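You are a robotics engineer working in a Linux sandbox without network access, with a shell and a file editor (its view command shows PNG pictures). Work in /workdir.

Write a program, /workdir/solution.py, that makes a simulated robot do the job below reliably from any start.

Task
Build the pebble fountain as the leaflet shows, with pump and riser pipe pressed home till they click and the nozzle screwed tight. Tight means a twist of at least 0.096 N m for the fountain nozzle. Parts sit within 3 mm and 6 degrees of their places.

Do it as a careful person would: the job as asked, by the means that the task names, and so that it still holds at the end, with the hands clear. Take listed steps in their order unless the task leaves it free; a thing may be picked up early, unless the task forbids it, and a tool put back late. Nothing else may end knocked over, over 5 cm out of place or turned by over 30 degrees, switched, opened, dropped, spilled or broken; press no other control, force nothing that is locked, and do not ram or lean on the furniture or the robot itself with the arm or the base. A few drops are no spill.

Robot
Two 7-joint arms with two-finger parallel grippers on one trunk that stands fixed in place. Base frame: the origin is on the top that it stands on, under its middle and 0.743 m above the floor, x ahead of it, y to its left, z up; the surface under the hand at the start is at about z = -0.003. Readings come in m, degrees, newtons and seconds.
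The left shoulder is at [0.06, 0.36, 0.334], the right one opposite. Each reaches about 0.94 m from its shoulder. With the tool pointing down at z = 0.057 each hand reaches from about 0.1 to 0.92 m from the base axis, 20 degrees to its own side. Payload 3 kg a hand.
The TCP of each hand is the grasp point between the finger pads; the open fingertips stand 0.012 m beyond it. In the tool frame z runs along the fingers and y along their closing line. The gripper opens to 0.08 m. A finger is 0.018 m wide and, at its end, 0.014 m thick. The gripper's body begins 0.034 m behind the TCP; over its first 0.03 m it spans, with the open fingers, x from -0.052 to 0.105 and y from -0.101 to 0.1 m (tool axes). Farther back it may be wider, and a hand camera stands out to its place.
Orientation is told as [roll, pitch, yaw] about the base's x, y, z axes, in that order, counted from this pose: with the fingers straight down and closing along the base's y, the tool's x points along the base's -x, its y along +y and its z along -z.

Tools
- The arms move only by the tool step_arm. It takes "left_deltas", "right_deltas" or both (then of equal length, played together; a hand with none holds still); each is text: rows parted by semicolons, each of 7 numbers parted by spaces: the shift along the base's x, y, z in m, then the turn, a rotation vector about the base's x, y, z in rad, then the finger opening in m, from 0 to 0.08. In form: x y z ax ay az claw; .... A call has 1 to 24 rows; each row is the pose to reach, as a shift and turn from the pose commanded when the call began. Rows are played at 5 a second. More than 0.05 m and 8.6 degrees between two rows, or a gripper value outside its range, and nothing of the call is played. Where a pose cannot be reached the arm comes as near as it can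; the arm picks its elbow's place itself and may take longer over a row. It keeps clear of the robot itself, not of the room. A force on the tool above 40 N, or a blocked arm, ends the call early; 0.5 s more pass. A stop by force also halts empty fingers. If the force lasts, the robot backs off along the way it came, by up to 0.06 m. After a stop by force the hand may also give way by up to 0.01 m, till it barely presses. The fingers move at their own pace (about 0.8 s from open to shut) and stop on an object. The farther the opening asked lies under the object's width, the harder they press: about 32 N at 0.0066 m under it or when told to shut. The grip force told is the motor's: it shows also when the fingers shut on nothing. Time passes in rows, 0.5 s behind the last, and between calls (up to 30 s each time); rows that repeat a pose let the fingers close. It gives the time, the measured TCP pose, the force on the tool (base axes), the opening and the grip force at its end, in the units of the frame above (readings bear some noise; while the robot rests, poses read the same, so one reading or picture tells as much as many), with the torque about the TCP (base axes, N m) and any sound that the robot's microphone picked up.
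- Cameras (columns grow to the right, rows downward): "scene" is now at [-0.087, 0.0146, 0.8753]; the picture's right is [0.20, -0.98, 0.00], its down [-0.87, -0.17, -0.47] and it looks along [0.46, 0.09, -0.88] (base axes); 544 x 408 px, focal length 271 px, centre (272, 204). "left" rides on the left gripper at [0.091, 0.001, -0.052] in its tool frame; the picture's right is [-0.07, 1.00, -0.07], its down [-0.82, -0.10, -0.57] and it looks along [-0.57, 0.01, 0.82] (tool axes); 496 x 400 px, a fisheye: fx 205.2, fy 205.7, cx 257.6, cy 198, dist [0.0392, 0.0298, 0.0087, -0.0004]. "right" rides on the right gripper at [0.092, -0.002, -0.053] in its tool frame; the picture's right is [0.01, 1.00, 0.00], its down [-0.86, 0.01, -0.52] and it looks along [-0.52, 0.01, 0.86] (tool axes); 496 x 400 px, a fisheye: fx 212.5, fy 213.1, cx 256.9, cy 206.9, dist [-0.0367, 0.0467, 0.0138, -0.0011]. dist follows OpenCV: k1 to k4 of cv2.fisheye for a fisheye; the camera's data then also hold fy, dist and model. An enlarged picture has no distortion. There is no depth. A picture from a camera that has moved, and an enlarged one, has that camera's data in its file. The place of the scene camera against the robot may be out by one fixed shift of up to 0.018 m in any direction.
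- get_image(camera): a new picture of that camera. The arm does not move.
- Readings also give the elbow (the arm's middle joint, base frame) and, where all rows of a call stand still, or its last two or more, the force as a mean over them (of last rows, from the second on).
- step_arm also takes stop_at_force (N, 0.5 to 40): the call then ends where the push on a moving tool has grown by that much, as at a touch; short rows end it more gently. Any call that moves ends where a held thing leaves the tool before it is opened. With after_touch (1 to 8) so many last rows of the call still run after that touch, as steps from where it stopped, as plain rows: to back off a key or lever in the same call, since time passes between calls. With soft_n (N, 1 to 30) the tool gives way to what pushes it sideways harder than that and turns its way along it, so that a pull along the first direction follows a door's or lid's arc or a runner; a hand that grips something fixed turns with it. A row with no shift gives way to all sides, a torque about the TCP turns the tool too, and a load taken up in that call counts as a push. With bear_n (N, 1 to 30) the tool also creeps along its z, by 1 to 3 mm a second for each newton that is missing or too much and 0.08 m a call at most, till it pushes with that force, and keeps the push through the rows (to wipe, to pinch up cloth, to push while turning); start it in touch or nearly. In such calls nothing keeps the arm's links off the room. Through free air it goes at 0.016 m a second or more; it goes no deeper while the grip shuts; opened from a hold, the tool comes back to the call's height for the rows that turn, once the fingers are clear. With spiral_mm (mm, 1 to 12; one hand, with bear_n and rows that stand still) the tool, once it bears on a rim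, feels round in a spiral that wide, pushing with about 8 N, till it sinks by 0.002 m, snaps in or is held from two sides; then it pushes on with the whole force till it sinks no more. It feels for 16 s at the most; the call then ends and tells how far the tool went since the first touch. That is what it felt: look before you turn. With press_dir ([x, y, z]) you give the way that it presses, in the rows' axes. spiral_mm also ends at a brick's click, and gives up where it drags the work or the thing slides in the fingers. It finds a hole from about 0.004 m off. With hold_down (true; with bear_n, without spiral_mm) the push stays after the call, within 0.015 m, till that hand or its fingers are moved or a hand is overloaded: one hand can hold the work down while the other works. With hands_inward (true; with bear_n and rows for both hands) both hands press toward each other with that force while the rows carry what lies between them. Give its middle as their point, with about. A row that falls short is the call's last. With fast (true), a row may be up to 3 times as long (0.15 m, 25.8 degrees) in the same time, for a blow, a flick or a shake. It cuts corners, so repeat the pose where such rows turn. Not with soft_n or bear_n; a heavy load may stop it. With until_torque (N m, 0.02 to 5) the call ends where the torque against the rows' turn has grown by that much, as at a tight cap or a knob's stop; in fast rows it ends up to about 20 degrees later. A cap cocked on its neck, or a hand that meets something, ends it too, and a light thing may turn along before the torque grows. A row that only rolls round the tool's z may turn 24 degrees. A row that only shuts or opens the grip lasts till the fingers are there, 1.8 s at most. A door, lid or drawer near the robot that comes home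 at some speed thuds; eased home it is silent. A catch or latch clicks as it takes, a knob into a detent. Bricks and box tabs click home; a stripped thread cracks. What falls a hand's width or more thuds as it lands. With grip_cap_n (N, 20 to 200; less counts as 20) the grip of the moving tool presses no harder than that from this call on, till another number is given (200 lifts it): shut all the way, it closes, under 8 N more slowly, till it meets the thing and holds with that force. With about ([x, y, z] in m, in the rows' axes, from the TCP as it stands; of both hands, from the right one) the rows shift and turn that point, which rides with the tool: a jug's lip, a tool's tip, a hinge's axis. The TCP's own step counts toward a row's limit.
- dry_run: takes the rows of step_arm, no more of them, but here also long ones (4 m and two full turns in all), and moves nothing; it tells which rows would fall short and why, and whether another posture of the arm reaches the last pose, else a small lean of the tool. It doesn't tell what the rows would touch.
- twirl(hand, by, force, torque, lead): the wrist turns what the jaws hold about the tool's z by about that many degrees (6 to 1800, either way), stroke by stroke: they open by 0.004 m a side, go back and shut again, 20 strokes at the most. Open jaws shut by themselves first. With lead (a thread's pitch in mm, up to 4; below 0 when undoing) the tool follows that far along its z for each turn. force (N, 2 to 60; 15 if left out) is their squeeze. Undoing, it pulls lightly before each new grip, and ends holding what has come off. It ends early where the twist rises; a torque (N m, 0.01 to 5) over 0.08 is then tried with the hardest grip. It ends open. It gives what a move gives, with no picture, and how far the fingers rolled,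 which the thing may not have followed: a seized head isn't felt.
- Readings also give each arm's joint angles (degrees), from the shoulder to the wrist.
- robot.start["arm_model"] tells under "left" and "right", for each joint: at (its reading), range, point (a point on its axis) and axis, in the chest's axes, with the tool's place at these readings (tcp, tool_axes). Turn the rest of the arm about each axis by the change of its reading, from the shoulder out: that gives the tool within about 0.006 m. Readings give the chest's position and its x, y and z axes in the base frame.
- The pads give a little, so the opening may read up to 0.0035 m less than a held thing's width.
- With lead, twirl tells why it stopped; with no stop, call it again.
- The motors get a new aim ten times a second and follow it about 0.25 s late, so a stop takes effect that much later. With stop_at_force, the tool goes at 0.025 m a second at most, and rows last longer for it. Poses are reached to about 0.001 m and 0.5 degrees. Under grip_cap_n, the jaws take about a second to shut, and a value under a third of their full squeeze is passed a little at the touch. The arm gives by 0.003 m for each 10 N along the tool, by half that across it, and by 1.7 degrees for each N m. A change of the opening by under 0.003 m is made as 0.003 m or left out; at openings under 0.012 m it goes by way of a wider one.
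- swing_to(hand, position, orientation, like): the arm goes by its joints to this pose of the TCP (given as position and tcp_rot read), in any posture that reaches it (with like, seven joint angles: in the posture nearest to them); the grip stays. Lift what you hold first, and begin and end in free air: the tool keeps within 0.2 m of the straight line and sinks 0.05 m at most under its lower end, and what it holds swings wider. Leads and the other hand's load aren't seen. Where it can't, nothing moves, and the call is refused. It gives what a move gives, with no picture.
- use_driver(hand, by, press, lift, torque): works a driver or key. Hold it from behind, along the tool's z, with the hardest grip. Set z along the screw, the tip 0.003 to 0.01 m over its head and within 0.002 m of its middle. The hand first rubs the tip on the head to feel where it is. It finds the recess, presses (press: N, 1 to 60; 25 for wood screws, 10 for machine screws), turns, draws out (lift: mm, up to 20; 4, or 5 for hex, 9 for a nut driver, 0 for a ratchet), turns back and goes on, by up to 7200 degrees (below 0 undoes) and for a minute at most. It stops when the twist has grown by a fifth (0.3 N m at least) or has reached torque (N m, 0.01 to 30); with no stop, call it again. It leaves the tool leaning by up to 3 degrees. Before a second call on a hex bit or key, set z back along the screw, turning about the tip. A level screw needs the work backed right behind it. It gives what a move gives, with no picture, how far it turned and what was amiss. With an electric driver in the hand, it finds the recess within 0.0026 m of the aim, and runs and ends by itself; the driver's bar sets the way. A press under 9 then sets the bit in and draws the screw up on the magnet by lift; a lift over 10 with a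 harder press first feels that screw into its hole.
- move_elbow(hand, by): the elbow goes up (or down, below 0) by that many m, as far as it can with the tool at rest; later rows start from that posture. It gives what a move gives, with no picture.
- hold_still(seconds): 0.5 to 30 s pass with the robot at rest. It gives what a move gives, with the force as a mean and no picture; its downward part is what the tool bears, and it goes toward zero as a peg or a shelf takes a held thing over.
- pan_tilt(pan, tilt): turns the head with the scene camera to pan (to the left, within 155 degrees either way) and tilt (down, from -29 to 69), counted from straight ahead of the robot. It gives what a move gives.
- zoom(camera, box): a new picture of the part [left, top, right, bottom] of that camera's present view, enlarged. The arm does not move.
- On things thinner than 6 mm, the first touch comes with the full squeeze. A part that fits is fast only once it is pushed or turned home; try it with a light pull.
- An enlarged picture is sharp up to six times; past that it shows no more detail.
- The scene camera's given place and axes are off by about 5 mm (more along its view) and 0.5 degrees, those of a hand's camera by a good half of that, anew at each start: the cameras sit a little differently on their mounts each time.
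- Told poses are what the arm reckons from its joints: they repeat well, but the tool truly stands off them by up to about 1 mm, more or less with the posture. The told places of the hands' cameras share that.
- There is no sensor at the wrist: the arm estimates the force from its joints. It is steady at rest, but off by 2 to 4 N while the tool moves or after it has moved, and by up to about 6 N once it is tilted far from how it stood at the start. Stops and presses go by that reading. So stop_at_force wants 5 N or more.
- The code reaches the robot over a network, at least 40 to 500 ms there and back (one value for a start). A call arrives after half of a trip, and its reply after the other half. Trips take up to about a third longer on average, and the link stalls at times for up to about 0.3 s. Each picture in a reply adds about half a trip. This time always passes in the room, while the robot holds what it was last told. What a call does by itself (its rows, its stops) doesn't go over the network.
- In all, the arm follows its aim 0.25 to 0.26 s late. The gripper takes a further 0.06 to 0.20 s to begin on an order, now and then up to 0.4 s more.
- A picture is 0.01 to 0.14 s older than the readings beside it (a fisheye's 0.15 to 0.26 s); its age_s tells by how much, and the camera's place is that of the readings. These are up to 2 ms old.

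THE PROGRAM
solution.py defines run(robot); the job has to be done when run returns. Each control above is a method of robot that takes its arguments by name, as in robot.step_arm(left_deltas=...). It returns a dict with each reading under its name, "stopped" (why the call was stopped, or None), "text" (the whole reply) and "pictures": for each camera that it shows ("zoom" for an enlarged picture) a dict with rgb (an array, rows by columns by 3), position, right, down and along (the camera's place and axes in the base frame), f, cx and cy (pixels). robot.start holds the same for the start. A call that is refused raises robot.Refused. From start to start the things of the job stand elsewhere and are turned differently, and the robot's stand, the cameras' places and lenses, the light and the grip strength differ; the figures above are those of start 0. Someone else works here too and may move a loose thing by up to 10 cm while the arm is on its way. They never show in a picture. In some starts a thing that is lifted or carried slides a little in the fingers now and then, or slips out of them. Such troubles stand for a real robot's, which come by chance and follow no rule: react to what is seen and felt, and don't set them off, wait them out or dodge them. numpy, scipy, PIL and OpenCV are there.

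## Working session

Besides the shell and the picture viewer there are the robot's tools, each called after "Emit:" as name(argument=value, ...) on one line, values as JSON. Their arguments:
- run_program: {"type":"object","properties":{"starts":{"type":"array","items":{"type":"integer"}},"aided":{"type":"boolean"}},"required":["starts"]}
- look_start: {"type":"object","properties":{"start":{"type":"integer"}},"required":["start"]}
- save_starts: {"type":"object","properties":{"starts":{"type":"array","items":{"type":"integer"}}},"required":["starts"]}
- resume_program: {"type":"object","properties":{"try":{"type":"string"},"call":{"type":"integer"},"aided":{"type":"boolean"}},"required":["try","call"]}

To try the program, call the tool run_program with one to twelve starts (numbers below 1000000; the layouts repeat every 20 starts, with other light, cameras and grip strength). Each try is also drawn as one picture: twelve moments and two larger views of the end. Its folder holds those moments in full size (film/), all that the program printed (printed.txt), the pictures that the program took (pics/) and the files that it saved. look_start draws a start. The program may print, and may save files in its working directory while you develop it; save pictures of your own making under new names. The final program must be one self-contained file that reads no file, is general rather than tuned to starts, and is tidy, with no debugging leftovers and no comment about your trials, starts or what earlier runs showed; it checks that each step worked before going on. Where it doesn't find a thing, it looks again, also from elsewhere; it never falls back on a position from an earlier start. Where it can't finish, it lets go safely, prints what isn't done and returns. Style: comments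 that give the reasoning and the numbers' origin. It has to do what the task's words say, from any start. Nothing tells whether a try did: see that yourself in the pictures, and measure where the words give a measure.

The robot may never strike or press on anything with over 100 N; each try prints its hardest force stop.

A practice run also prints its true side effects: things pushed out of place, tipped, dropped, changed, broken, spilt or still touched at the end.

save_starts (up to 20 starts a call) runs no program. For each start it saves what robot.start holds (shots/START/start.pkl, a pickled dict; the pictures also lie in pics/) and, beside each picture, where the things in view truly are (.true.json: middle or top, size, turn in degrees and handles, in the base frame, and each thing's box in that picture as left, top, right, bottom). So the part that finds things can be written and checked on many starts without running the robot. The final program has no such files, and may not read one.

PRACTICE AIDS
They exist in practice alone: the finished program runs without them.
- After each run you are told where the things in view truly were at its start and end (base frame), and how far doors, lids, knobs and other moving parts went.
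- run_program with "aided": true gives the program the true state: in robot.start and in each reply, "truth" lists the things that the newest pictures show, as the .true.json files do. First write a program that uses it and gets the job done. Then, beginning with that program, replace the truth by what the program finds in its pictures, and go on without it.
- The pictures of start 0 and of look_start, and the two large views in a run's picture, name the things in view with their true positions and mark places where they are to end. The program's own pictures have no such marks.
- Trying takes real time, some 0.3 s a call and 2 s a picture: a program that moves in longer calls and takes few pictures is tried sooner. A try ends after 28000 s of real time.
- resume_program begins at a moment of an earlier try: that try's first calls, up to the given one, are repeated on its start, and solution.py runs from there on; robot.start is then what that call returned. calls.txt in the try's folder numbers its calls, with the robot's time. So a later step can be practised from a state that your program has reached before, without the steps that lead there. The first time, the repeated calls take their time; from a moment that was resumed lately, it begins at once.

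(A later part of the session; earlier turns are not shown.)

```bash
cd /workdir && cat src/80_job.py
```

```text
# ---------------------------------------------------------------- the job

TRIES = 6
TIGHT = (0.125, 0.125, 0.125, 0.125, 0.11, 0.1)  # N m, call by call; 0.096 is asked, and the pads slip at about 0.19
# Where to try next (mm in the tool's level axes) when a part meets the rim of its seat. The camera
# looks along x, so that is where it judges worst.
PECKS = ((0, 0), (0, 0), (1.2, 0), (-1.2, 0), (0, 1.2), (0, -1.2), (2.4, 0), (-2.4, 0))


def surround(thing, margin):
    """Points round a thing, for an enlarged picture of it."""
    return (skin(thing.boxes(), 0.03)[:, None] + rectangle(margin, margin, 0)).reshape(-1, 3)


def easiest(stations, purpose):
    station = min(filter(None, stations), key=lambda station: station.strain, default=None)
    if not station:
        raise Trouble(f"there is no way to {purpose}")
    return station


def nearest_turn(seat, yaw):
    """The seat's pose, turned as near to `yaw` as the part's symmetry allows."""
    period = seat.kind.period
    return upright(seat.place, yaw + (wrap(yaw_of(seat.T) - yaw, period) if period else 0))


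class Job:
    def __init__(self, robot):
        self.world = World()
        self.rig = Rig(robot, self.world)
        self.arms = self.rig.arms
        self.mat = {}  # its tone, for each camera
        self.calibrated = False

    def planner(self, leave_out=None):
        # Until the cameras are calibrated, the map may be out by 0.03 m.
        return Planner(self.world, self.arms, leave_out, berth=0.01 if self.calibrated else 0.04)

    # ---- getting to know the table

    def park_arms(self):
        if self.world.basin:
            planner = self.planner()
            for arm in self.arms:
                arm.park(planner)
            return
        # Before anything is known, they go straight up and back, over all that a table holds.
        for arm in self.arms:
            x, y, z = arm.tool[:3, 3]
            arm.glide(pose([min(x, 0.5), y, max(z, 0.42)], arm.tool[:3, :3]), step=0.04)
        for arm in self.arms:
            arm.swing(arm.q, PARKED)

    def mark_ground(self, camera, pictures, anew=False):
        if anew or camera not in self.mat:
            self.mat[camera] = mat_tone(pictures[0], self.world.table)
        for picture in pictures:
            picture.tints, picture.bare = against(tones(picture), self.mat[camera], MAT_SPREAD)
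        return pictures

    def scene_pictures(self, spots=()):
        """The head's view of the table, then enlarged pictures of some spots on it."""
        self.park_arms()
        self.rig.do("pan_tilt", pan=0, tilt=66)
        whole = self.rig.picture("scene")
        tiles = [self.rig.picture("scene", whole.frame(rectangle(0.26, 0.24, 0) + [x, y, 0])) for x, y in spots]
        return self.mark_ground("scene", [whole] + tiles, anew=True)

    def look_at(self, arm, planner, point, distance, lean, yaws=YAWS[::2]):
        """Point a hand's camera at something from about that far; tells whether it could."""
        back = pose(-apply(SIGHT @ arm.lens.bracket, distance * UP))
        stations = [planner.station(arm, pose(point, tool_axes(yaw, lean)) @ back, 0) for yaw in yaws]
        for station in sorted(filter(None, stations), key=lambda station: station.strain + 30 * station.rise)[:3]:
            try:
                arm.visit(planner, station)
                return True
            except Trouble:
                continue
        return False

    def sight_fingertips(self, arm):
        """The fingertips tell how the camera is shifted on its mount, and how it is rolled."""
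        pictures = [arm.picture(apply(arm.tool, slab(0.014, 0.012, -0.008, 0.018, y=y))) for y in (-0.043, 0.043)]
        found, steps = [], np.linspace(-0.009, 0.009, 7)
        for shift in sorted(product(steps, steps, steps[1::2]), key=np.linalg.norm):
            for picture in pictures:
                picture.screens = []
                picture.remount(pose(shift))
            fit = Fit(fingertips(arm.width), pictures, arm.tool, 1, doubt(mount=(3, 0, 0.4)), 2)
            found.append((fit.closeness, pictures[0].mount))
            if fit.closeness > 0.68:  # laid on the wrong edges, it reaches about 0.45
                break
        self.world.mounts[arm.hand] = max(found, key=first)[1]

    def calibrate(self, arm):
        """Views of the basin from all round give the camera's true aim, the table's height and the kit's size."""
        world, planner, pictures = self.world, self.planner(), []
        if not self.look_at(arm, planner, world.basin.place, 0.3, 35):
            raise Trouble(f"the {arm.hand} hand cannot look at the basin")
        self.sight_fingertips(arm)
        basin = world.spot_basin(self.mark_ground(arm.hand, [arm.picture()]), BASIN_SCALES)
        for view in range(4):
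            if view == 0 or self.look_at(arm, planner, basin.place, 0.22, 0, 120 * view + np.arange(-30, 31, 15)):
                pictures += [arm.picture(surround(basin, 0.015)), arm.picture(basin.place + circle(0.07, 0.015))]
        sigma = doubt(across=10, height=5, yaw=3, size=2, mount=(0.3, 0.3, 0))
        fit = Fit(BASIN.shape, pictures[::2], basin.T, basin.scale, sigma, 8)
        for picture in pictures:
            picture.remount(pictures[0].mount)
        fit = Fit(BASIN.shape + BAYS, pictures, fit.T, fit.scale, sigma, 2)
        record(fit, 'calibrate'); print('  mount', 1000 * pictures[0].mount[:3, 3], file=LOG)  #DEV
        supports = [Fit(BASIN.shape, [picture], fit.T, fit.scale, doubt(1), 1).support for picture in pictures[::2]]
        print('  in cal', np.array(supports), file=LOG)  #DEV
        if len(supports) < 2 or min(supports) < 0.5:
            raise Trouble("the views of the basin do not agree")
        world.mounts[arm.hand] = pictures[0].mount
        return fit

    def measure_basin(self):
        world, overview = self.world, self.scene_pictures()
        world.basin = world.spot_basin(overview, BASIN_SCALES)
        world.map_clutter(overview)
        a, b = (self.calibrate(arm) for arm in self.arms)
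        if not np.allclose(a.T, b.T, atol=[0.02] * 3 + [0.006]):
            raise Trouble("the two hands do not find the basin in the same place")
        world.basin = Thing(BASIN, upright((a.T + b.T)[:3, 3] / 2, yaw_of(a.T + b.T)), (a.scale + b.scale) / 2)

    def survey(self):
        """Look over the whole table, with the head and with each hand from two places that vary."""
        world = self.world
        if not self.calibrated:
            self.measure_basin()
        pictures = self.scene_pictures(product((0.17, 0.62), (-0.6, -0.2, 0.2, 0.6)))
        if not self.calibrated:
            world.line_up_scene(pictures)
            self.calibrated = True
        planner = self.planner()
        for arm, spot in product(self.arms[::-1], ([0.45, 0.2], [0.3, 0.58])):
            x, y = spot + self.rig.random.uniform(-0.05, 0.05, 2)
            below = np.array([x, np.copysign(y, arm.stand[0, 1]), 0])
            if self.look_at(arm, planner, below, 0.5, 35):
                pictures += self.mark_ground(arm.hand, [arm.picture(), arm.picture(below + circle(0.25, 0))], anew=True)
        world.take_stock(pictures)

    def check_neighbours(self, arm):
        """Bare mat where a thing near the hand should be means that the map is out of date."""
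        picture = self.mark_ground(arm.hand, [arm.picture()])[0]
        for thing in self.world.loose + [self.world.basin]:
            body = thing.solids()[0]
            core = (body + body.mean(0)) / 2
            if np.linalg.norm(thing.place - arm.tool[:3, 3]) < 0.3:
                if np.mean(picture.marked(core, picture.bare) & picture.shows(core)) > 0.5:
                    raise Trouble(f"the {thing.kind.name} is no longer where it was")

    # ---- taking a part

    def plan(self, seat, parts):
        """The best next move toward filling a seat with one of these parts."""
        planners, moves = [self.planner(leave_out=part) for part in parts], []
        for way in (Planner.fitting, Planner.staging):
            if not any(move.cost < 12 for move in moves):  # two easy moves cost about that
                moves += filter(None, (way(planner, part, seat) for planner, part in zip(planners, parts)))
        if moves:
            return min(moves, key=lambda move: move.cost + 10 * (move.part.quality < SURE))
        self.world.mistaken.clear()
        self.world.fallen.add(seat.kind)
        raise Trouble(f"no {seat.kind.name} " + ("can be reached" if parts else "is to be seen"))

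    def examine(self, arm, part):
        """Settle from close by that the part is what it seemed, and just how it lies."""
        world, whole, fits = self.world, part.kind.whole, []
        picture = arm.picture(surround(part, 0.015), [world.basin] + world.built())
        for kind in [whole] + whole.sides * (whole in world.fallen):
            turned, tipped = bool(kind.period), kind is not whole
            guess = match_near(kind.shape, part, picture, 12, turned * (8 if kind is part.kind else kind.period // 2))
            fit = best_fit(kind, [picture], [guess], part.scale, doubt(3, 0.5 + 3 * tipped, yaw=3 * turned), 2)
            fits.append((fit.closeness, fit, kind))
        _, fit, part.kind = max(fits, key=first)
        record(fit, 'examine%d' % ([whole] + whole.sides).index(part.kind))  #DEV
        if fit.support < 0.3:
            world.mistaken.append(part)
            raise Trouble(f"the {whole.name} is not where it seemed to be")
        part.T, part.quality = pose([*fit.T[:2, 3], part.place[2]], fit.T[:3, :3]), CLOSE_UP

    def take(self, move):
        """Come down on a part, shut the fingers, see how it lies between them, and lift it."""
        arm, part, grip = move.take.arm, move.part, move.take.tool
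        kind = part.kind
        arm.opening = opening_for(part, grip)
        arm.move(shifted(grip, arm.above(grip) * UP))
        arm.move(shifted(grip, (part.top - tips_height(grip) + 0.012) * UP))
        if not arm.glide(grip, 0.003, stop_at_force=TOUCH) and arm.above(grip) > 0.003:
            arm.failures.append(grip)
            raise Trouble(f"the fingers met something beside the {kind.name}")
        arm.jaws(0)
        narrowest = np.ptp(kind.solids[kind in (PIPE, DECK)][:, :2], axis=0).min() * part.scale / 1000
        if not narrowest - 0.004 < arm.width < width_across(part, grip) + 0.002:
            arm.jaws(opening_for(part, grip))
            raise Trouble(f"the fingers did not close on the {kind.name}")
        # The jaws centre the part, and turn one that lay askew.
        picture, turned = arm.picture(surround(part, 0.006)), bool(kind.period)
        askew = abs(wrap(yaw_of(grip) - yaw_of(part.T), kind.grip_period))
        guesses = [part.T, match_near(kind.shape, part, picture, 3 + askew / 10, round(askew) * turned)]
        sigma = doubt(2, 0.8, kind.whole is PIPE, 2 * turned, size=0.4)
        fit = closest(Fit(kind.shape, [picture], T, part.scale, sigma, 2) for T in guesses)
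        record(fit, 'take')  #DEV
        arm.held = Thing(kind, inverse(arm.tool) @ fit.T, fit.scale).whole
        self.world.loose.remove(part)
        arm.rise(0.04)

    def check_hold(self, arm):
        """See how the part lies in the fingers now: it may have slid down, and a long one may have swung."""
        part, kind = arm.part(arm.tool), arm.held.kind
        picture, turned, long = arm.picture(surround(part, 0.01)), bool(kind.period), kind is PIPE or kind.radius > 30
        fit = Fit(kind.shape, [picture], part.T, part.scale, doubt(1, 0.3, kind is PIPE, turned), 1)
        swung = [arm.tool @ pose(rotation=turn([0, 1, 0], angle)) @ arm.held.T for angle in (-7, 7) if long]
        sigma, slides = doubt(2, 2, 2 * long, 2 * turned), np.arange(0, part.top - tips_height(arm.tool), 0.004)[:9]
        slid = closest(Fit(kind.shape, [picture], shifted(T, -down * UP), part.scale, sigma, 2)
                       for T in [part.T] + swung for down in slides)
        if slid.closeness > fit.closeness + 0.08:  # its further freedoms alone gain up to that
            fit = slid
        print(f"  hold {kind.name}: sup {fit.support:.2f} clo {fit.closeness:.2f} slid {fit is slid} {slid.closeness:.2f} by {1000 * (fit.T - part.T)[:3, 3]} {np.degrees(rotvec(fit.T[:3, :3] @ part.T[:3, :3].T))}", file=LOG); record(fit, 'hold')  #DEV
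        if fit.support < 0.25:
            raise Trouble(f"the {kind.name} has shifted in the fingers")
        arm.held.T = inverse(arm.tool) @ fit.T

    def feel_down(self, arm, home, depth, end):
        """Go down to `end` above a pose, most slowly from `depth` on; returns how far above it the hand got.

        The joints stick a little, so it goes in legs, each of which takes out the last one's error."""
        arm.move(shifted(home, arm.above(home) * UP))
        for height, step in ((depth + 0.01, 0.005), (depth + 0.003, 0.004), (max(end, depth - 0.014), CREEP),
                             (end + 0.004, 0.004), (end, CREEP)):
            if height < arm.above(home) - 0.0007:
                if not arm.glide(shifted(home, height * UP), step, stop_at_force=TOUCH):
                    break
        return arm.above(home)

    def let_go(self, arm):
        part = arm.part(arm.tool)
        arm.held = None
        arm.jaws(min(WIDEST, max(arm.width + 2 * PLAY, 0.028)))
        return part

    def lay_down(self, arm, goals):
        """Set the held part on the table in one of these poses."""
        planner, opening = self.planner(), arm.width + 2 * PLAY
        stations = (planner.delivery(arm, T @ inverse(arm.held.T), opening, arm.load, MOST_FALL + 0.004) for T in goals)
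        station = easiest(islice(filter(None, stations), 12), f"put the {arm.held.kind.name} down")
        arm.visit(planner, station)
        arm.move(shifted(station.tool, 0.045 * UP))
        self.feel_down(arm, station.tool, 0.006, -0.002)
        part = self.let_go(arm)
        self.world.loose.append(Thing(part.kind, upright([*part.place[:2], self.world.table], yaw_of(part.T)),
                                      self.world.scale, SURE + 0.01))
        arm.rise(0.05)

    # ---- fitting it

    def landmark(self, seat):
        """The thing that a part goes onto, its edges that show where, and the mouth of the seat."""
        world = self.world
        under = [thing for thing in world.built() if np.linalg.norm((thing.place - seat.place)[:2]) < 0.01]
        if under:
            thing = max(under, key=lambda thing: thing.top)
            return thing, PIPE_TIP if thing.kind is PIPE else thing.kind.shape, thing.top
        if seat.kind is CUP:
            return seat, CUP_RING, seat.place[2] + SHALLOW[CUP][0]
        return world.basin, BAYS, seat.place[2] + 0.008

    def measure_seat(self, arm, planner, seat):
        """Where the seat is for this hand: seen past the held part from two sides, in the posture that will fit it."""
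        basin, (thing, shape, mouth) = self.world.basin, self.landmark(seat)
        others = [other for other in self.world.built() if other.top > mouth + 0.001]
        walls = [basin.T @ pose(rotation=basin.scale * np.eye(3)) @ B for B in WALLS]
        above = shifted(nearest_turn(seat, yaw_of(arm.part(arm.tool).T)) @ inverse(arm.held.T),
                        (planner.limits(seat)["clearance"] + 0.015) * UP)
        spot = np.r_[seat.place[:2], mouth]
        views = []
        # The deck fits the basin to half a degree, so it is moved aside till the basin's rim shows as well.
        radii = (0.12, 0.14) if seat.kind is DECK else (0.03, 0.045, 0.06, 0.08, 0.1)
        for offset in np.concatenate([circle(radius, 0, 12) for radius in radii]):
            tool = shifted(above, offset)
            view = arm.view_from(tool)
            view.screens += walls + [B for other in others + [arm.part(tool)] for B in other.boxes()]
            shown = view.shows(spot + circle(0.012 if thing.kind is PIPE else 0.028, 0, 24)).mean()
            if planner.can_sidestep(arm, above, offset):
                views.append((shown - 3 * np.linalg.norm(offset), offset))
        pair = max(combinations(views, 2), default=[(0, 0 * UP)],
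                   key=lambda pair: pair[0][0] + pair[1][0] + min(0.6, 10 * np.linalg.norm(pair[0][1] - pair[1][1])))
        pictures, wide = [], []
        arm.move(above)
        for _, offset in pair:
            arm.move(shifted(above, offset))
            radius = {PIPE: 0.02, BASIN: 0.06}.get(thing.kind, 0.04)
            pictures.append(arm.picture(spot + circle(radius, 0), others + [arm.part(arm.tool)]))
            pictures[-1].screens += walls
            if seat.kind is DECK or offset is pair[-1][1]:
                wide.append(arm.picture(surround(basin, 0.01), self.world.built() + [arm.part(arm.tool)]))
        whole = Fit(BASIN.shape, wide, basin.T, basin.scale, doubt(2, 1, yaw=1), 2)
        record(whole, 'whole')  #DEV
        guesses = [thing.T] + [match_near(shape, thing, picture, 6) for picture in pictures]
        sigma = doubt(across=3, height=1, yaw=2 * (thing.kind is BASIN))
        fit = closest(Fit(shape, pictures, T, thing.scale, sigma, 1.5) for T in guesses)
        record(fit, 'seat')  #DEV
        if fit.support < 0.3 or whole.seen > 0.3 and whole.support < 0.4:
            raise Trouble(f"the seat of the {seat.kind.name} is not where it was")
        correction = fit.T @ inverse(thing.T)
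        turned = whole.moved[5] * (seat.kind is DECK)
        return seat.at(correction @ seat.T @ upright([0, 0, 0], turned)), apply(correction, spot)[2]

    def insert(self, arm, seat):
        """Bring the held part down into its seat, or onto the pipe as far as the hand can follow."""
        kind, planner, opening = seat.kind, self.planner(), arm.width + 2 * PLAY
        limits = planner.limits(seat)
        limits["most_drop"] += 0.004
        arm.visit(planner, easiest((planner.delivery(arm, T @ inverse(arm.held.T), opening, arm.load, **limits)
                                    for T in equivalents(seat)), f"fit the {kind.name} as it is held"))
        for peck in PECKS:
            self.check_hold(arm)
            found, mouth = self.measure_seat(arm, planner, seat)
            yaw = yaw_of(arm.part(arm.tool).T)
            home = nearest_turn(found, yaw) @ inverse(arm.held.T)
            home = shifted(home, turn(UP, yaw_of(home)) @ [*peck, 0] / 1000)
            depth, short = mouth - found.place[2], 0.0
            if kind in SHALLOW:
                # It enters by less than the cameras can tell, so it first feels the mouth's height beside the seat.
                sink, aside = SHALLOW[kind]
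                felt = self.feel_down(arm, shifted(home, aside * home[:3, 1]), depth, depth - 0.005)
                depth = np.clip(felt, depth - 0.003, depth + 0.003)
                short = depth - sink
                arm.rise(0.012)
            elif kind.drop:
                short = planner.lift_needed(nearest_turn(seat, yaw) @ inverse(arm.held.T), opening)
            left = self.feel_down(arm, home, depth, short - 0.0015 * (not kind.drop))
            print(f"  in {kind.name}: left {1000 * left:.1f} short {1000 * short:.1f} depth {1000 * depth:.1f} off {1000 * (found.place - seat.place)} {wrap(yaw_of(found.T) - yaw_of(seat.T)):.2f} err {1000 * (arm.tool - home)[:2, 3]} {np.degrees(rotvec(arm.tool[:3, :3] @ home[:3, :3].T))}", file=LOG)  #DEV
            if left < short + min(0.004, 0.55 * (depth - short)):
                return
            arm.rise(max(0, limits["clearance"] - left) + 0.02)
        raise Trouble(f"the {kind.name} does not go into its seat")

    def press_home(self, arm, seat, clicks_before):
        """Push fits take up to 25 N. That is about all the pads can hold, so last they bear on the part's shoulder."""
        for k, force in enumerate((18, 30, 33, 33)):
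            if self.rig.clicks > clicks_before:
                break
            if k == 2:
                self.let_go(arm)
                arm.rise(seat.solids()[-1][:, 2].min() + 0.004 - tips_height(arm.tool))
                arm.jaws(0)
                arm.held = seat.at(inverse(arm.tool) @ seat.T)
            arm.push(force)
        if self.rig.clicks == clicks_before:
            raise Trouble(f"the {seat.kind.name} did not click")

    def fill(self, seat):
        """Do one step of the leaflet."""
        world = self.world
        parts = [part for part in world.loose if part.kind.whole is seat.kind]
        for _ in range(8):
            move = self.plan(seat, parts)
            arm, part, planner, grip = move.take.arm, move.part, self.planner(leave_out=move.part), move.take.tool
            parts = [part]
            if part.quality < CLOSE_UP or not np.allclose(arm.tool[:2], grip[:2], atol=[0.15] * 3 + [0.025]):
                arm.opening = WIDEST
                arm.visit(planner, move.take)
                self.check_neighbours(arm)
                arm.move(shifted(grip, max(HOVER, planner.lift_needed(grip, WIDEST) + 0.02) * UP))
                self.examine(arm, part)
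                continue
            self.take(move)
            if move.direct:
                break
            self.lay_down(arm, equivalents(seat.at(move.goal)))
            parts = world.loose[-1:]
        else:
            raise Trouble(f"no hand gets a good hold of the {seat.kind.name}")
        clicks = self.rig.clicks
        self.insert(arm, seat)
        if seat.kind in (PUMP, PIPE):
            self.press_home(arm, seat, clicks)
        self.let_go(arm)
        world.done += 1
        arm.rise(0.05)

    # ---- finishing a step

    def tighten(self, seat):
        """Screw the nozzle down from above until the twist is reached."""
        planner, pipe = self.planner(), self.world.fitted(PIPE)
        nozzle = seat.at(upright([*seat.place[:2], pipe.top - SHALLOW[NOZZLE][0]]))
        station = easiest((planner.station(arm, grip_on(nozzle, yaw, 0), 0.03) for arm in self.arms for yaw in YAWS),
                          "turn the nozzle")
        arm = station.arm
        arm.opening = opening_for(nozzle, station.tool)
        arm.visit(planner, station)
        picture = arm.picture(surround(nozzle, 0.015))
        guesses = [match_near(NOZZLE.shape, thing, picture, 6) for thing in (nozzle, seat)]
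        fit = best_fit(NOZZLE, [picture], guesses, nozzle.scale, doubt(3, 1), 2)
        record(fit, 'tighten')  #DEV
        if fit.support < 0.3:
            self.world.take_back()
            raise Trouble("the nozzle did not stay on the pipe")
        grip = shifted(station.tool, fit.T[:3, 3] - nozzle.place)
        self.feel_down(arm, grip, 0.003, 0)
        for torque in TIGHT:
            stopped = self.rig.do("twirl", hand=arm.hand, by=720, force=20, torque=torque, lead=NOZZLE_PITCH)
            if stopped:
                break
        arm.opening, sunk = arm.width, -arm.above(station.tool)
        arm.rise(0.04)
        if "torque asked" not in str(stopped) or sunk < 0.003:
            raise Trouble(f"the nozzle is not tight: {stopped}")

    def measure_turn(self, seat):
        """How far a part on the pipe is turned from its seat, seen from straight above together with the basin."""
        basin, planner = self.world.basin, self.planner()
        for arm in sorted(self.arms, key=lambda arm: np.linalg.norm(arm.tool[:3, 3] - seat.place)):
            if self.look_at(arm, planner, seat.place, 0.3, 35):
                picture = arm.picture(surround(basin, 0.01), [self.world.fitted(PIPE)])
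                base = Fit(BASIN.shape, [picture], basin.T, basin.scale, doubt(2, 2, yaw=1), 3).T
                seat = seat.at(base @ inverse(basin.T) @ seat.T)
                if seat.kind is not DECK:
                    picture = arm.picture(surround(seat, 0.02), [self.world.fitted(PIPE)])
                guesses = [match_near(seat.kind.shape, seat.at(shifted(seat.T, up * UP)), picture, 2, turned)
                           for up, turned in ((0, 0), (0, 40), (0.01, 4))]
                fit = closest(Fit(seat.kind.shape, [picture], T, seat.scale, doubt(2, 3, yaw=3), 2) for T in guesses)
                record(fit, 'lie'); print(f"  in lie {1000 * (fit.T - seat.T)[:3, 3]} {wrap(yaw_of(fit.T) - yaw_of(seat.T), 360):.2f}", file=LOG)  #DEV
                if fit.support > 0.3:
                    return wrap(yaw_of(fit.T) - yaw_of(seat.T))
        raise Trouble(f"the {seat.kind.name} is not to be seen on the pipe")

    def touch(self, seat, askew, end):
        """Rest the shut fingers on one end of a part on the pipe; returns the arm, and how much too high the end is."""
        planner = self.planner()
        length, _, height = seat.kind.solids[0].max(0) * seat.scale / 1000
        spot = apply(seat.T @ upright([0, 0, 0], askew), [0.72 * end * length, 0, height])
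        tools = (pose(spot, tool_axes(yaw, lean)) for lean in (0, -25, 45, 60) for yaw in YAWS[::2])
        tools = [shifted(T, (spot[2] - tips_height(T)) * UP) for T in tools]
        station = easiest((planner.station(arm, T, 0.04) for T in tools for arm in self.arms
                           if all(planner.lift_needed(shifted(T, by), 0) < 0.002 for by in circle(0.005, 0, 6))),
                          f"touch the {seat.kind.name}")
        station.arm.opening = 0
        station.arm.visit(planner, station)
        return station.arm, self.feel_down(station.arm, station.tool, 0.01, -0.005)

    def drag_round(self, arm, centre, angles):
        """Lead the resting fingers round the pipe, through some angles, at half a degree a row."""
        resting = inverse(pose(centre)) @ shifted(arm.tool, -0.0015 * UP)  # that adds about 4 N
        legs = [np.linspace(a, b, 2 + int(2 * abs(b - a))) for a, b in zip([0] + angles, angles)]
        arm.follow([upright(centre, angle) @ resting for angle in np.concatenate(legs)])

    def true_up(self, seat):
        """Turn a pebble back if it has swung round on its way down the pipe."""
        for end in (1, -1, 1, -1):
            askew = self.measure_turn(seat)
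            if abs(askew) < 3:
                return
            arm, _ = self.touch(seat, askew, end)
            self.drag_round(arm, seat.place, [-askew - np.sign(askew)])  # the arm gives by about a degree's worth
            arm.rise(0.04)
        raise Trouble(f"the {seat.kind.name} does not point the right way")

    def settle(self, deck):
        """The deck mostly lands on the basin's rim, 10 mm too high. Turned to and fro, it drops in."""
        ends_down = 0
        for end in (1, -1) * 4:
            askew = 0 if ends_down else self.measure_turn(deck)
            arm, high = self.touch(deck, askew, end)
            print(f"  in settle {1000 * high:.1f}", file=LOG)  #DEV
            ends_down = ends_down + 1 if high < 0.004 else 0
            if not ends_down:
                self.drag_round(arm, deck.place, [angle - askew for angle in (3, -3, 0)])
            arm.rise(0.04)
            if ends_down == 2:
                return
        raise Trouble("the deck does not sink into the basin")

    def finish(self, seat):
        if seat.kind is NOZZLE:
            self.tighten(seat)
        elif seat.kind is DECK:
            self.settle(seat)
        elif seat.kind.period == 360:
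            self.true_up(seat)

    # ---- all of it

    def free_hands(self):
        for arm in self.arms:
            if arm.held:
                self.world.fallen.add(arm.held.kind)
                spots = self.planner().free_spots(arm.held)
                self.lay_down(arm, (upright(spot, yaw) for spot in spots for yaw in YAWS[::2]))

    def build(self):
        """Go through the steps. After any trouble, look over the whole table again."""
        world, surveyed, tries = self.world, False, 0
        while world.checked < len(STEPS) and tries < TRIES:
            try:
                if not surveyed:
                    self.free_hands()
                    self.survey()
                    surveyed = True
                seat = world.seated(STEPS[world.checked])
                if world.done == world.checked:
                    self.fill(seat)
                self.finish(seat)
                world.checked, tries = world.done, 0
            except Trouble as trouble:
                print(trouble)
                print('!!', trouble, file=LOG)  #DEV
                surveyed, tries = False, tries + 1

    def stand_clear(self):
        for arm, _ in product(self.arms, range(3)):
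            try:
                self.free_hands()
                arm.park(self.planner())
            except Trouble as trouble:
                print(trouble)


def run(robot):
    job = Job(robot)
    job.build()
    if job.world.basin:
        job.stand_clear()
    undone = [step[0].name for step in STEPS[job.world.checked:]]
    print("Not done: " + ", ".join(undone) if undone else "The fountain is built.")
```

```bash
cd /workdir && cat src/70_arm.py dev.py
```

```text
# ---------------------------------------------------------------- moving and looking

TOUCH = 6       # N: the least push that the arms tell from their own noise
EMPTY = 0.004   # m: fingers that are shut further than this hold nothing
CREEP = 0.0015  # m a row; a stop comes 0.25 s late, which at this pace adds only some 6 N


class Arm:
    """One arm. Its moves count from the measured pose, so each makes up for what the last one fell short."""

    def __init__(self, rig, hand):
        self.rig, self.hand = rig, hand
        self.kinematics = Kinematics(rig.readings, hand)
        self.stand = stand_balls(self.kinematics.shoulder)
        self.neighbour = None           # spheres round the other arm, which is parked
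        self.opening = WIDEST
        self.lens = Picture(rig.readings["pictures"][hand], self.tool @ SIGHT)
        self.held = None                # the part in the fingers, in the tool's frame
        self.failures = []              # poses at which something went wrong

    def reading(self, name):
        return self.rig.readings[f"{self.hand}_{name}"]

    @property
    def tool(self):
        turned = Rotation.from_euler("xyz", self.reading("tcp_rot"), degrees=True).as_matrix()
        return pose(self.reading("position"), turned @ FINGERS_DOWN)

    @property
    def q(self):
        return np.array(self.reading("joint angles"))

    @property
    def width(self):
        return self.reading("gripper_width")

    @property
    def load(self):
        return load_balls(self.held, np.eye(4)) if self.held else NO_LOAD

    def part(self, tool):
        return self.held.at(tool @ self.held.T)

    def boxes(self):
        _, upper, fore = arm_balls(self.kinematics, self.q)
        return cubes(np.r_[upper[0], fore[0], self.stand]) + self.hand_boxes(self.tool)

    def hand_boxes(self, tool):
        return [tool @ B for B in PALM + fingers(self.width)]

    def view_from(self, tool):
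        """What the hand's camera would have in view from a pose."""
        view = copy(self.lens)
        view.carrier, view.screens = tool @ SIGHT, self.hand_boxes(tool)
        view.remount(self.rig.world.mounts[self.hand])
        return view

    def picture(self, around=None, screens=()):
        """A new picture, enlarged to the points `around` if there are any."""
        box = None if around is None else self.view_from(self.tool).frame(around)
        return self.rig.picture(self.hand, box, self.tool @ SIGHT, screens)

    def do(self, control, **arguments):
        stopped = self.rig.do(control, **arguments)
        if self.held and self.width < EMPTY:
            kind, self.held = self.held.kind, None
            self.rig.world.fallen.add(kind)
            raise Trouble(f"the {kind.name} slipped out of the fingers")
        return stopped

    def play(self, poses, **how):
        """Go through some poses, one a row; tells whether the hand got to the last."""
        start = self.tool
        rows = [[*(T - start)[:3, 3], *rotvec(T[:3, :3] @ start[:3, :3].T), self.opening] for T in poses]
        text = "; ".join(" ".join(f"{value:.5f}" for value in row) for row in rows)
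        stopped = self.do("step_arm", **{self.hand + "_deltas": text}, **how)
        return not stopped and np.linalg.norm((poses[-1] - self.tool)[:3, 3]) < 0.005

    def follow(self, poses, **how):
        return all(self.play(poses[k:k + 24], **how) for k in range(0, len(poses), 24))

    def glide(self, T, step=0.025, rest=0, **how):
        """Go straight to a pose at `step` m a row, then stay for `rest` rows."""
        start = self.tool
        shift, twist = (T - start)[:3, 3], rotvec(T[:3, :3] @ start[:3, :3].T)
        count = 1 + int(max(np.linalg.norm(shift) / step, np.linalg.norm(twist) / 0.1))
        poses = [pose(start[:3, 3] + share * shift, from_rotvec(share * twist) @ start[:3, :3])
                 for share in np.arange(1, count + 1) / count] + [T] * rest
        return self.follow(poses, **how)

    def move(self, T, **how):
        """A glide through free air. It ends at rest, since pictures are a quarter of a second old."""
        if not self.glide(T, rest=3, **how) and (self.rig.readings["stopped"] or not self.glide(T, rest=3, **how)):
            self.failures.append(T)
            raise Trouble(f"the {self.hand} hand fell short: {self.rig.readings['stopped'] or 'out of reach'}")

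    def rise(self, by):
        self.move(shifted(self.tool, by * UP), step=0.01)

    def above(self, T):
        return (self.tool - T)[2, 3]

    def jaws(self, opening):
        self.opening = opening
        self.play([self.tool] * 6)

    def push(self, force):
        """Press straight down with that force, then ease off.

        The arm gives by 0.4 mm a newton. Aiming no deeper keeps the palm off a part that slides in the fingers."""
        self.glide(shifted(self.tool, -(0.002 + 0.0004 * force) * UP), 0.0007, stop_at_force=force)
        for _ in range(8):
            if self.reading("contact_force")[2] > TOUCH:
                self.play([shifted(self.tool, 0.002 * UP)])

    def swing(self, a, b):
        """Go from one posture to another, in legs short enough that the tool's path stays nearly straight."""
        path = self.kinematics.forward(np.linspace(a, b, 15))[0]
        places, T = path[:, :3, 3], path[-1]
        bulge = np.linalg.norm(places - np.linspace(places[0], places[-1], 15), axis=1).max()
        if bulge < 0.12 and places[[0, -1], 2].min() - places[:, 2].min() < 0.03 and self.swing_to(T, b):
            return
        if abs(b - a).max() < 20:  # the robot refuses to swing close to its own body, but it will glide there
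            self.move(T)
        else:
            self.swing(a, (a + b) / 2)
            self.swing((a + b) / 2, b)

    def swing_to(self, T, like):
        """Tells whether the robot agreed."""
        angles = Rotation.from_matrix(T[:3, :3] @ FINGERS_DOWN).as_euler("xyz", degrees=True)
        try:
            stopped = self.do("swing_to", hand=self.hand, position=T[:3, 3].tolist(), orientation=angles.tolist(),
                              like=like.tolist())
        except Refusal:
            return False
        if stopped or abs(self.q - like).max() > 25:
            raise Trouble(f"the {self.hand} arm did not swing as planned: {stopped}")
        return True

    def withdraw(self, planner, least=0.0):
        """Rise straight up until the hand is free to swing."""
        rise = planner.rise_needed(self.tool, least, self.load)
        if rise > 0.007:
            self.glide(shifted(self.tool, rise * UP))

    def travel(self, planner, goals):
        """Swing to one of some postures. If that fails, start higher up and go another way."""
        held = self.held
        for attempt in range(5):
            self.withdraw(planner, 0.08 * (attempt > 0 and self.tool[2, 3] < 0.4))
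            try:
                for q in planner.route(self, goals, self.load, self.rig.random, direct=attempt < 2):
                    self.swing(self.q, q)
                return
            except Trouble:
                if attempt == 4 or held is not self.held:
                    raise

    def park(self, planner):
        if abs(self.q - PARKED).max() > 10:
            self.travel(planner, [PARKED])

    def visit(self, planner, station):
        """Come to rest above a station, with the other arm out of the way."""
        for other in self.rig.arms:
            if other is not self:
                other.park(planner)
        held = self.held
        try:
            self.travel(planner, station.postures)
        except Trouble:
            if held is self.held:
                self.failures.append(station.tool)
            raise
        self.move(shifted(station.tool, station.rise * UP))


class Rig:
    """The robot, with its latest readings."""

    def __init__(self, robot, world):
        self.robot, self.world, self.readings = robot, world, robot.start
        self.random = np.random.default_rng(0)
        self.clicks = 0
        self.arms = [Arm(self, hand) for hand in HANDS]
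        for arm, other in (self.arms, self.arms[::-1]):
            T, upper, fore = arm_balls(other.kinematics, PARKED)
            arm.neighbour = np.r_[other.stand, upper[0], fore[0], hand_balls(T, NO_LOAD)[0]]

    def do(self, control, **arguments):
        """Call a control; returns why it stopped early, if it did."""
        try:
            self.readings = getattr(self.robot, control)(**arguments)
        except self.robot.Refused as refusal:
            raise Refusal(f"{control} was refused: {refusal}") from None
        self.clicks += any(word in str(self.readings.get("heard")) for word in ("snap", "click"))
        return self.readings["stopped"]

    def picture(self, camera, box=None, carrier=None, screens=()):
        if box is None:
            data = self.robot.get_image(camera=camera)["pictures"][camera]
        else:
            data = self.robot.zoom(camera=camera, box=box)["pictures"]["zoom"]
        body = cubes(POST_BALLS[:-1]) + [B for arm in self.arms for B in arm.boxes()]
        picture = Picture(data, carrier, self.world.mounts[camera], body, box is None)
        picture.screens += [B for thing in screens for B in thing.boxes()]
        return picture


# ======================= development harness (not in the final file)
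import pickle,time,sys,os,traceback
np.set_printoptions(suppress=True,precision=2,linewidth=200)
cv2.setNumThreads(1)
LOG=open('log.txt','w',buffering=1)
KINDS={k.name:k for k in [s[0] for s in STEPS]+[BASIN,BOARD,LEAFLET]}
class Proxy:
    def __init__(s,r): s.r=r;s.n=0;s.start=r.start;s.Refused=r.Refused;s.truth=None
    def __getattr__(s,name):
        def call(**kw):
            s.n+=1
            try: L=getattr(s.r,name)(**kw)
            except s.Refused as e: print(s.n,name,'REFUSED',str(e)[:40],kw.get('hand'),[a.q.tolist() for a in JOB.arms if a.hand==kw.get('hand')],np.round(kw.get('like',0),1).tolist(),file=LOG);raise
            if name not in('zoom','get_image'):
                h=kw.get('hand') or ('left' if 'left_deltas' in kw else 'right');f=sys._getframe(1);st=[]
                while f and len(st)<9: st.append(f.f_code.co_name);f=f.f_back
                x={k:v for k,v in L.items() if k in('heard','fingers rolled') or 'reach' in k or 'hardest press' in k}
                print(s.n,'%.0f'%L['clock'],'<'.join(a for a in st[2:] if a[0]!='<' and a not in("build","run","fill","play","follow","glide","swing","finish")),h[0],(np.array(L[h+'_position'])*1000).round(1),'F',L[h+'_contact_force'],'w',L[h+'_gripper_width'],('STOP '+L['stopped'][:70]) if L['stopped'] else '',x or '',file=LOG)
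            return L
        return call
KINDS.update({k.name+str(i):v for k in list(KINDS.values()) for i,v in enumerate(k.sides)})
def plain(t): return t and ([n for n,k in KINDS.items() if k is t.kind][0],t.T,t.scale,t.quality)
def unplain(d): return d and Thing(KINDS[d[0]],*d[1:])
def overlay(fit,pic,size=230):
    k=size/pic.size.max();im=cv2.resize((255*(pic.rgb[:,:,::-1]/255.)**.65).astype(np.uint8),None,fx=k,fy=k,interpolation=cv2.INTER_AREA)
    P=model_edges(fit.shape,fit.T,fit.scale,pic)[0]
    for u in pic.project(P)[pic.shows(P)]: cv2.circle(im,tuple((((u+.5)*k-.5)*16).round().astype(int)),12,(255,0,255),-1,cv2.LINE_AA,4)
    out=np.zeros((size,size,3),np.uint8);out[:im.shape[0],:im.shape[1]]=im[::-1,::-1][:size,:size];return out
_init=Fit.__init__;NF=[0]
def _fit(s,shape,pictures,T,scale,sigma,*a,**k):
    s.dev=[p.mount for p in pictures],T,scale,sigma;_init(s,shape,pictures,T,scale,sigma,*a,**k)
def record(s,who):
    cams,T,scale,sigma=s.dev;pictures=s.pictures
    NF[0]+=1;d=JOB.world.checked;tag='%02d_%03d_%s'%(d,NF[0],who)
    print('  fit',tag,STEPS[min(d,18)][0].name,'sup %.2f/%.2f'%(s.support,s.closeness),'mv',s.moved[sigma>1e-4].round(1),'at',(1000*s.T[:3,3]).round(1),'%.1f sc %.3f'%(yaw_of(s.T),s.scale),file=LOG)
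    for i,p in enumerate(pictures[-2:]):
        im=overlay(s,p);cv2.putText(im,'%d %s %.2f'%(d,who[:10],s.support),(2,12),0,.4,(0,255,255),1);cv2.imwrite('f%s_%d.jpg'%(tag,i),im)
    pickle.dump(dict(T0=T,T=s.T,scale0=scale,scale=s.scale,sigma=sigma,kit=JOB.world.scale,support=s.support,tools=[a.tool for a in JOB.arms],pics=[dict({k:v for k,v in p.__dict__.items() if k not in('rgb','tints','bare','robot')},mount=c,rgb=cv2.imencode('.jpg',p.rgb,[1,97,7,0x111111])[1]) for p,c in zip(pictures,cams)]),open('f%s.pkl'%tag,'wb'))
Fit.__init__=_fit
_fill=Job.fill
def dump(s,name):
    W=s.world;R=s.rig.robot
    pickle.dump(dict(start={k:v for k,v in R.start.items() if k!='truth'},world={k:v for k,v in W.__dict__.items() if k in('mounts','clutter','bare','done','checked')},fallen=[k.name for k in W.fallen],one={k:plain(getattr(W,k)) for k in('basin','board')},many={k:[plain(t) for t in getattr(W,k)] for k in('loose','leaflets','mistaken')},mat=s.mat,arms=[(a.tool,a.opening,a.q,plain(a.held)) for a in s.arms]),open('%s%d.pkl'%(name,R.n),'wb'))
def fill(s,seat):
    W=s.world;dump(s,'s')
    if W.done>=UNTIL: raise KeyboardInterrupt
    print('== step',W.done,seat.kind.name,'call',s.rig.robot.n,'cpu %.0f'%time.process_time(),'loose',len(W.loose),file=LOG)
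    try: _fill(s,seat)
    except Trouble: dump(s,'t');raise
Job.fill=fill
_run=run;_jinit=Job.__init__
def jinit(s,robot):
    global JOB
    JOB=s
    if not RESUME: return _jinit(s,robot)
    D=pickle.load(open('/workdir/runs/%s/s%d.pkl'%RESUME,'rb'));now=robot.start;robot.start=D['start'];robot.n=RESUME[1]
    _jinit(s,robot);W=s.world;W.__dict__.update(D['world']);s.mat=D['mat'];s.calibrated=True
    s.rig.do('hold_still',seconds=.5)
    for k,v in D['one'].items(): setattr(W,k,unplain(v))
    for k,v in D['many'].items(): setattr(W,k,[unplain(x) for x in v])
    for a,d in zip(s.arms,D['arms']): a.opening=d[1]
    W.fallen={KINDS[n] for n in D['fallen']}
    def once(): del s.survey
    s.survey=once
Job.__init__=jinit
def run(robot):
    t=time.time()
    try: _run(Proxy(robot))
    except KeyboardInterrupt: pass
    except Exception: print(traceback.format_exc()[-700:])
    print('steps',JOB.world.done,'calls',JOB.rig.robot.n,'real %.0f cpu %.0f'%(time.time()-t,time.process_time()),'MB',__import__('resource').getrusage(0).ru_maxrss//1024)
RESUME=None;UNTIL=99
```

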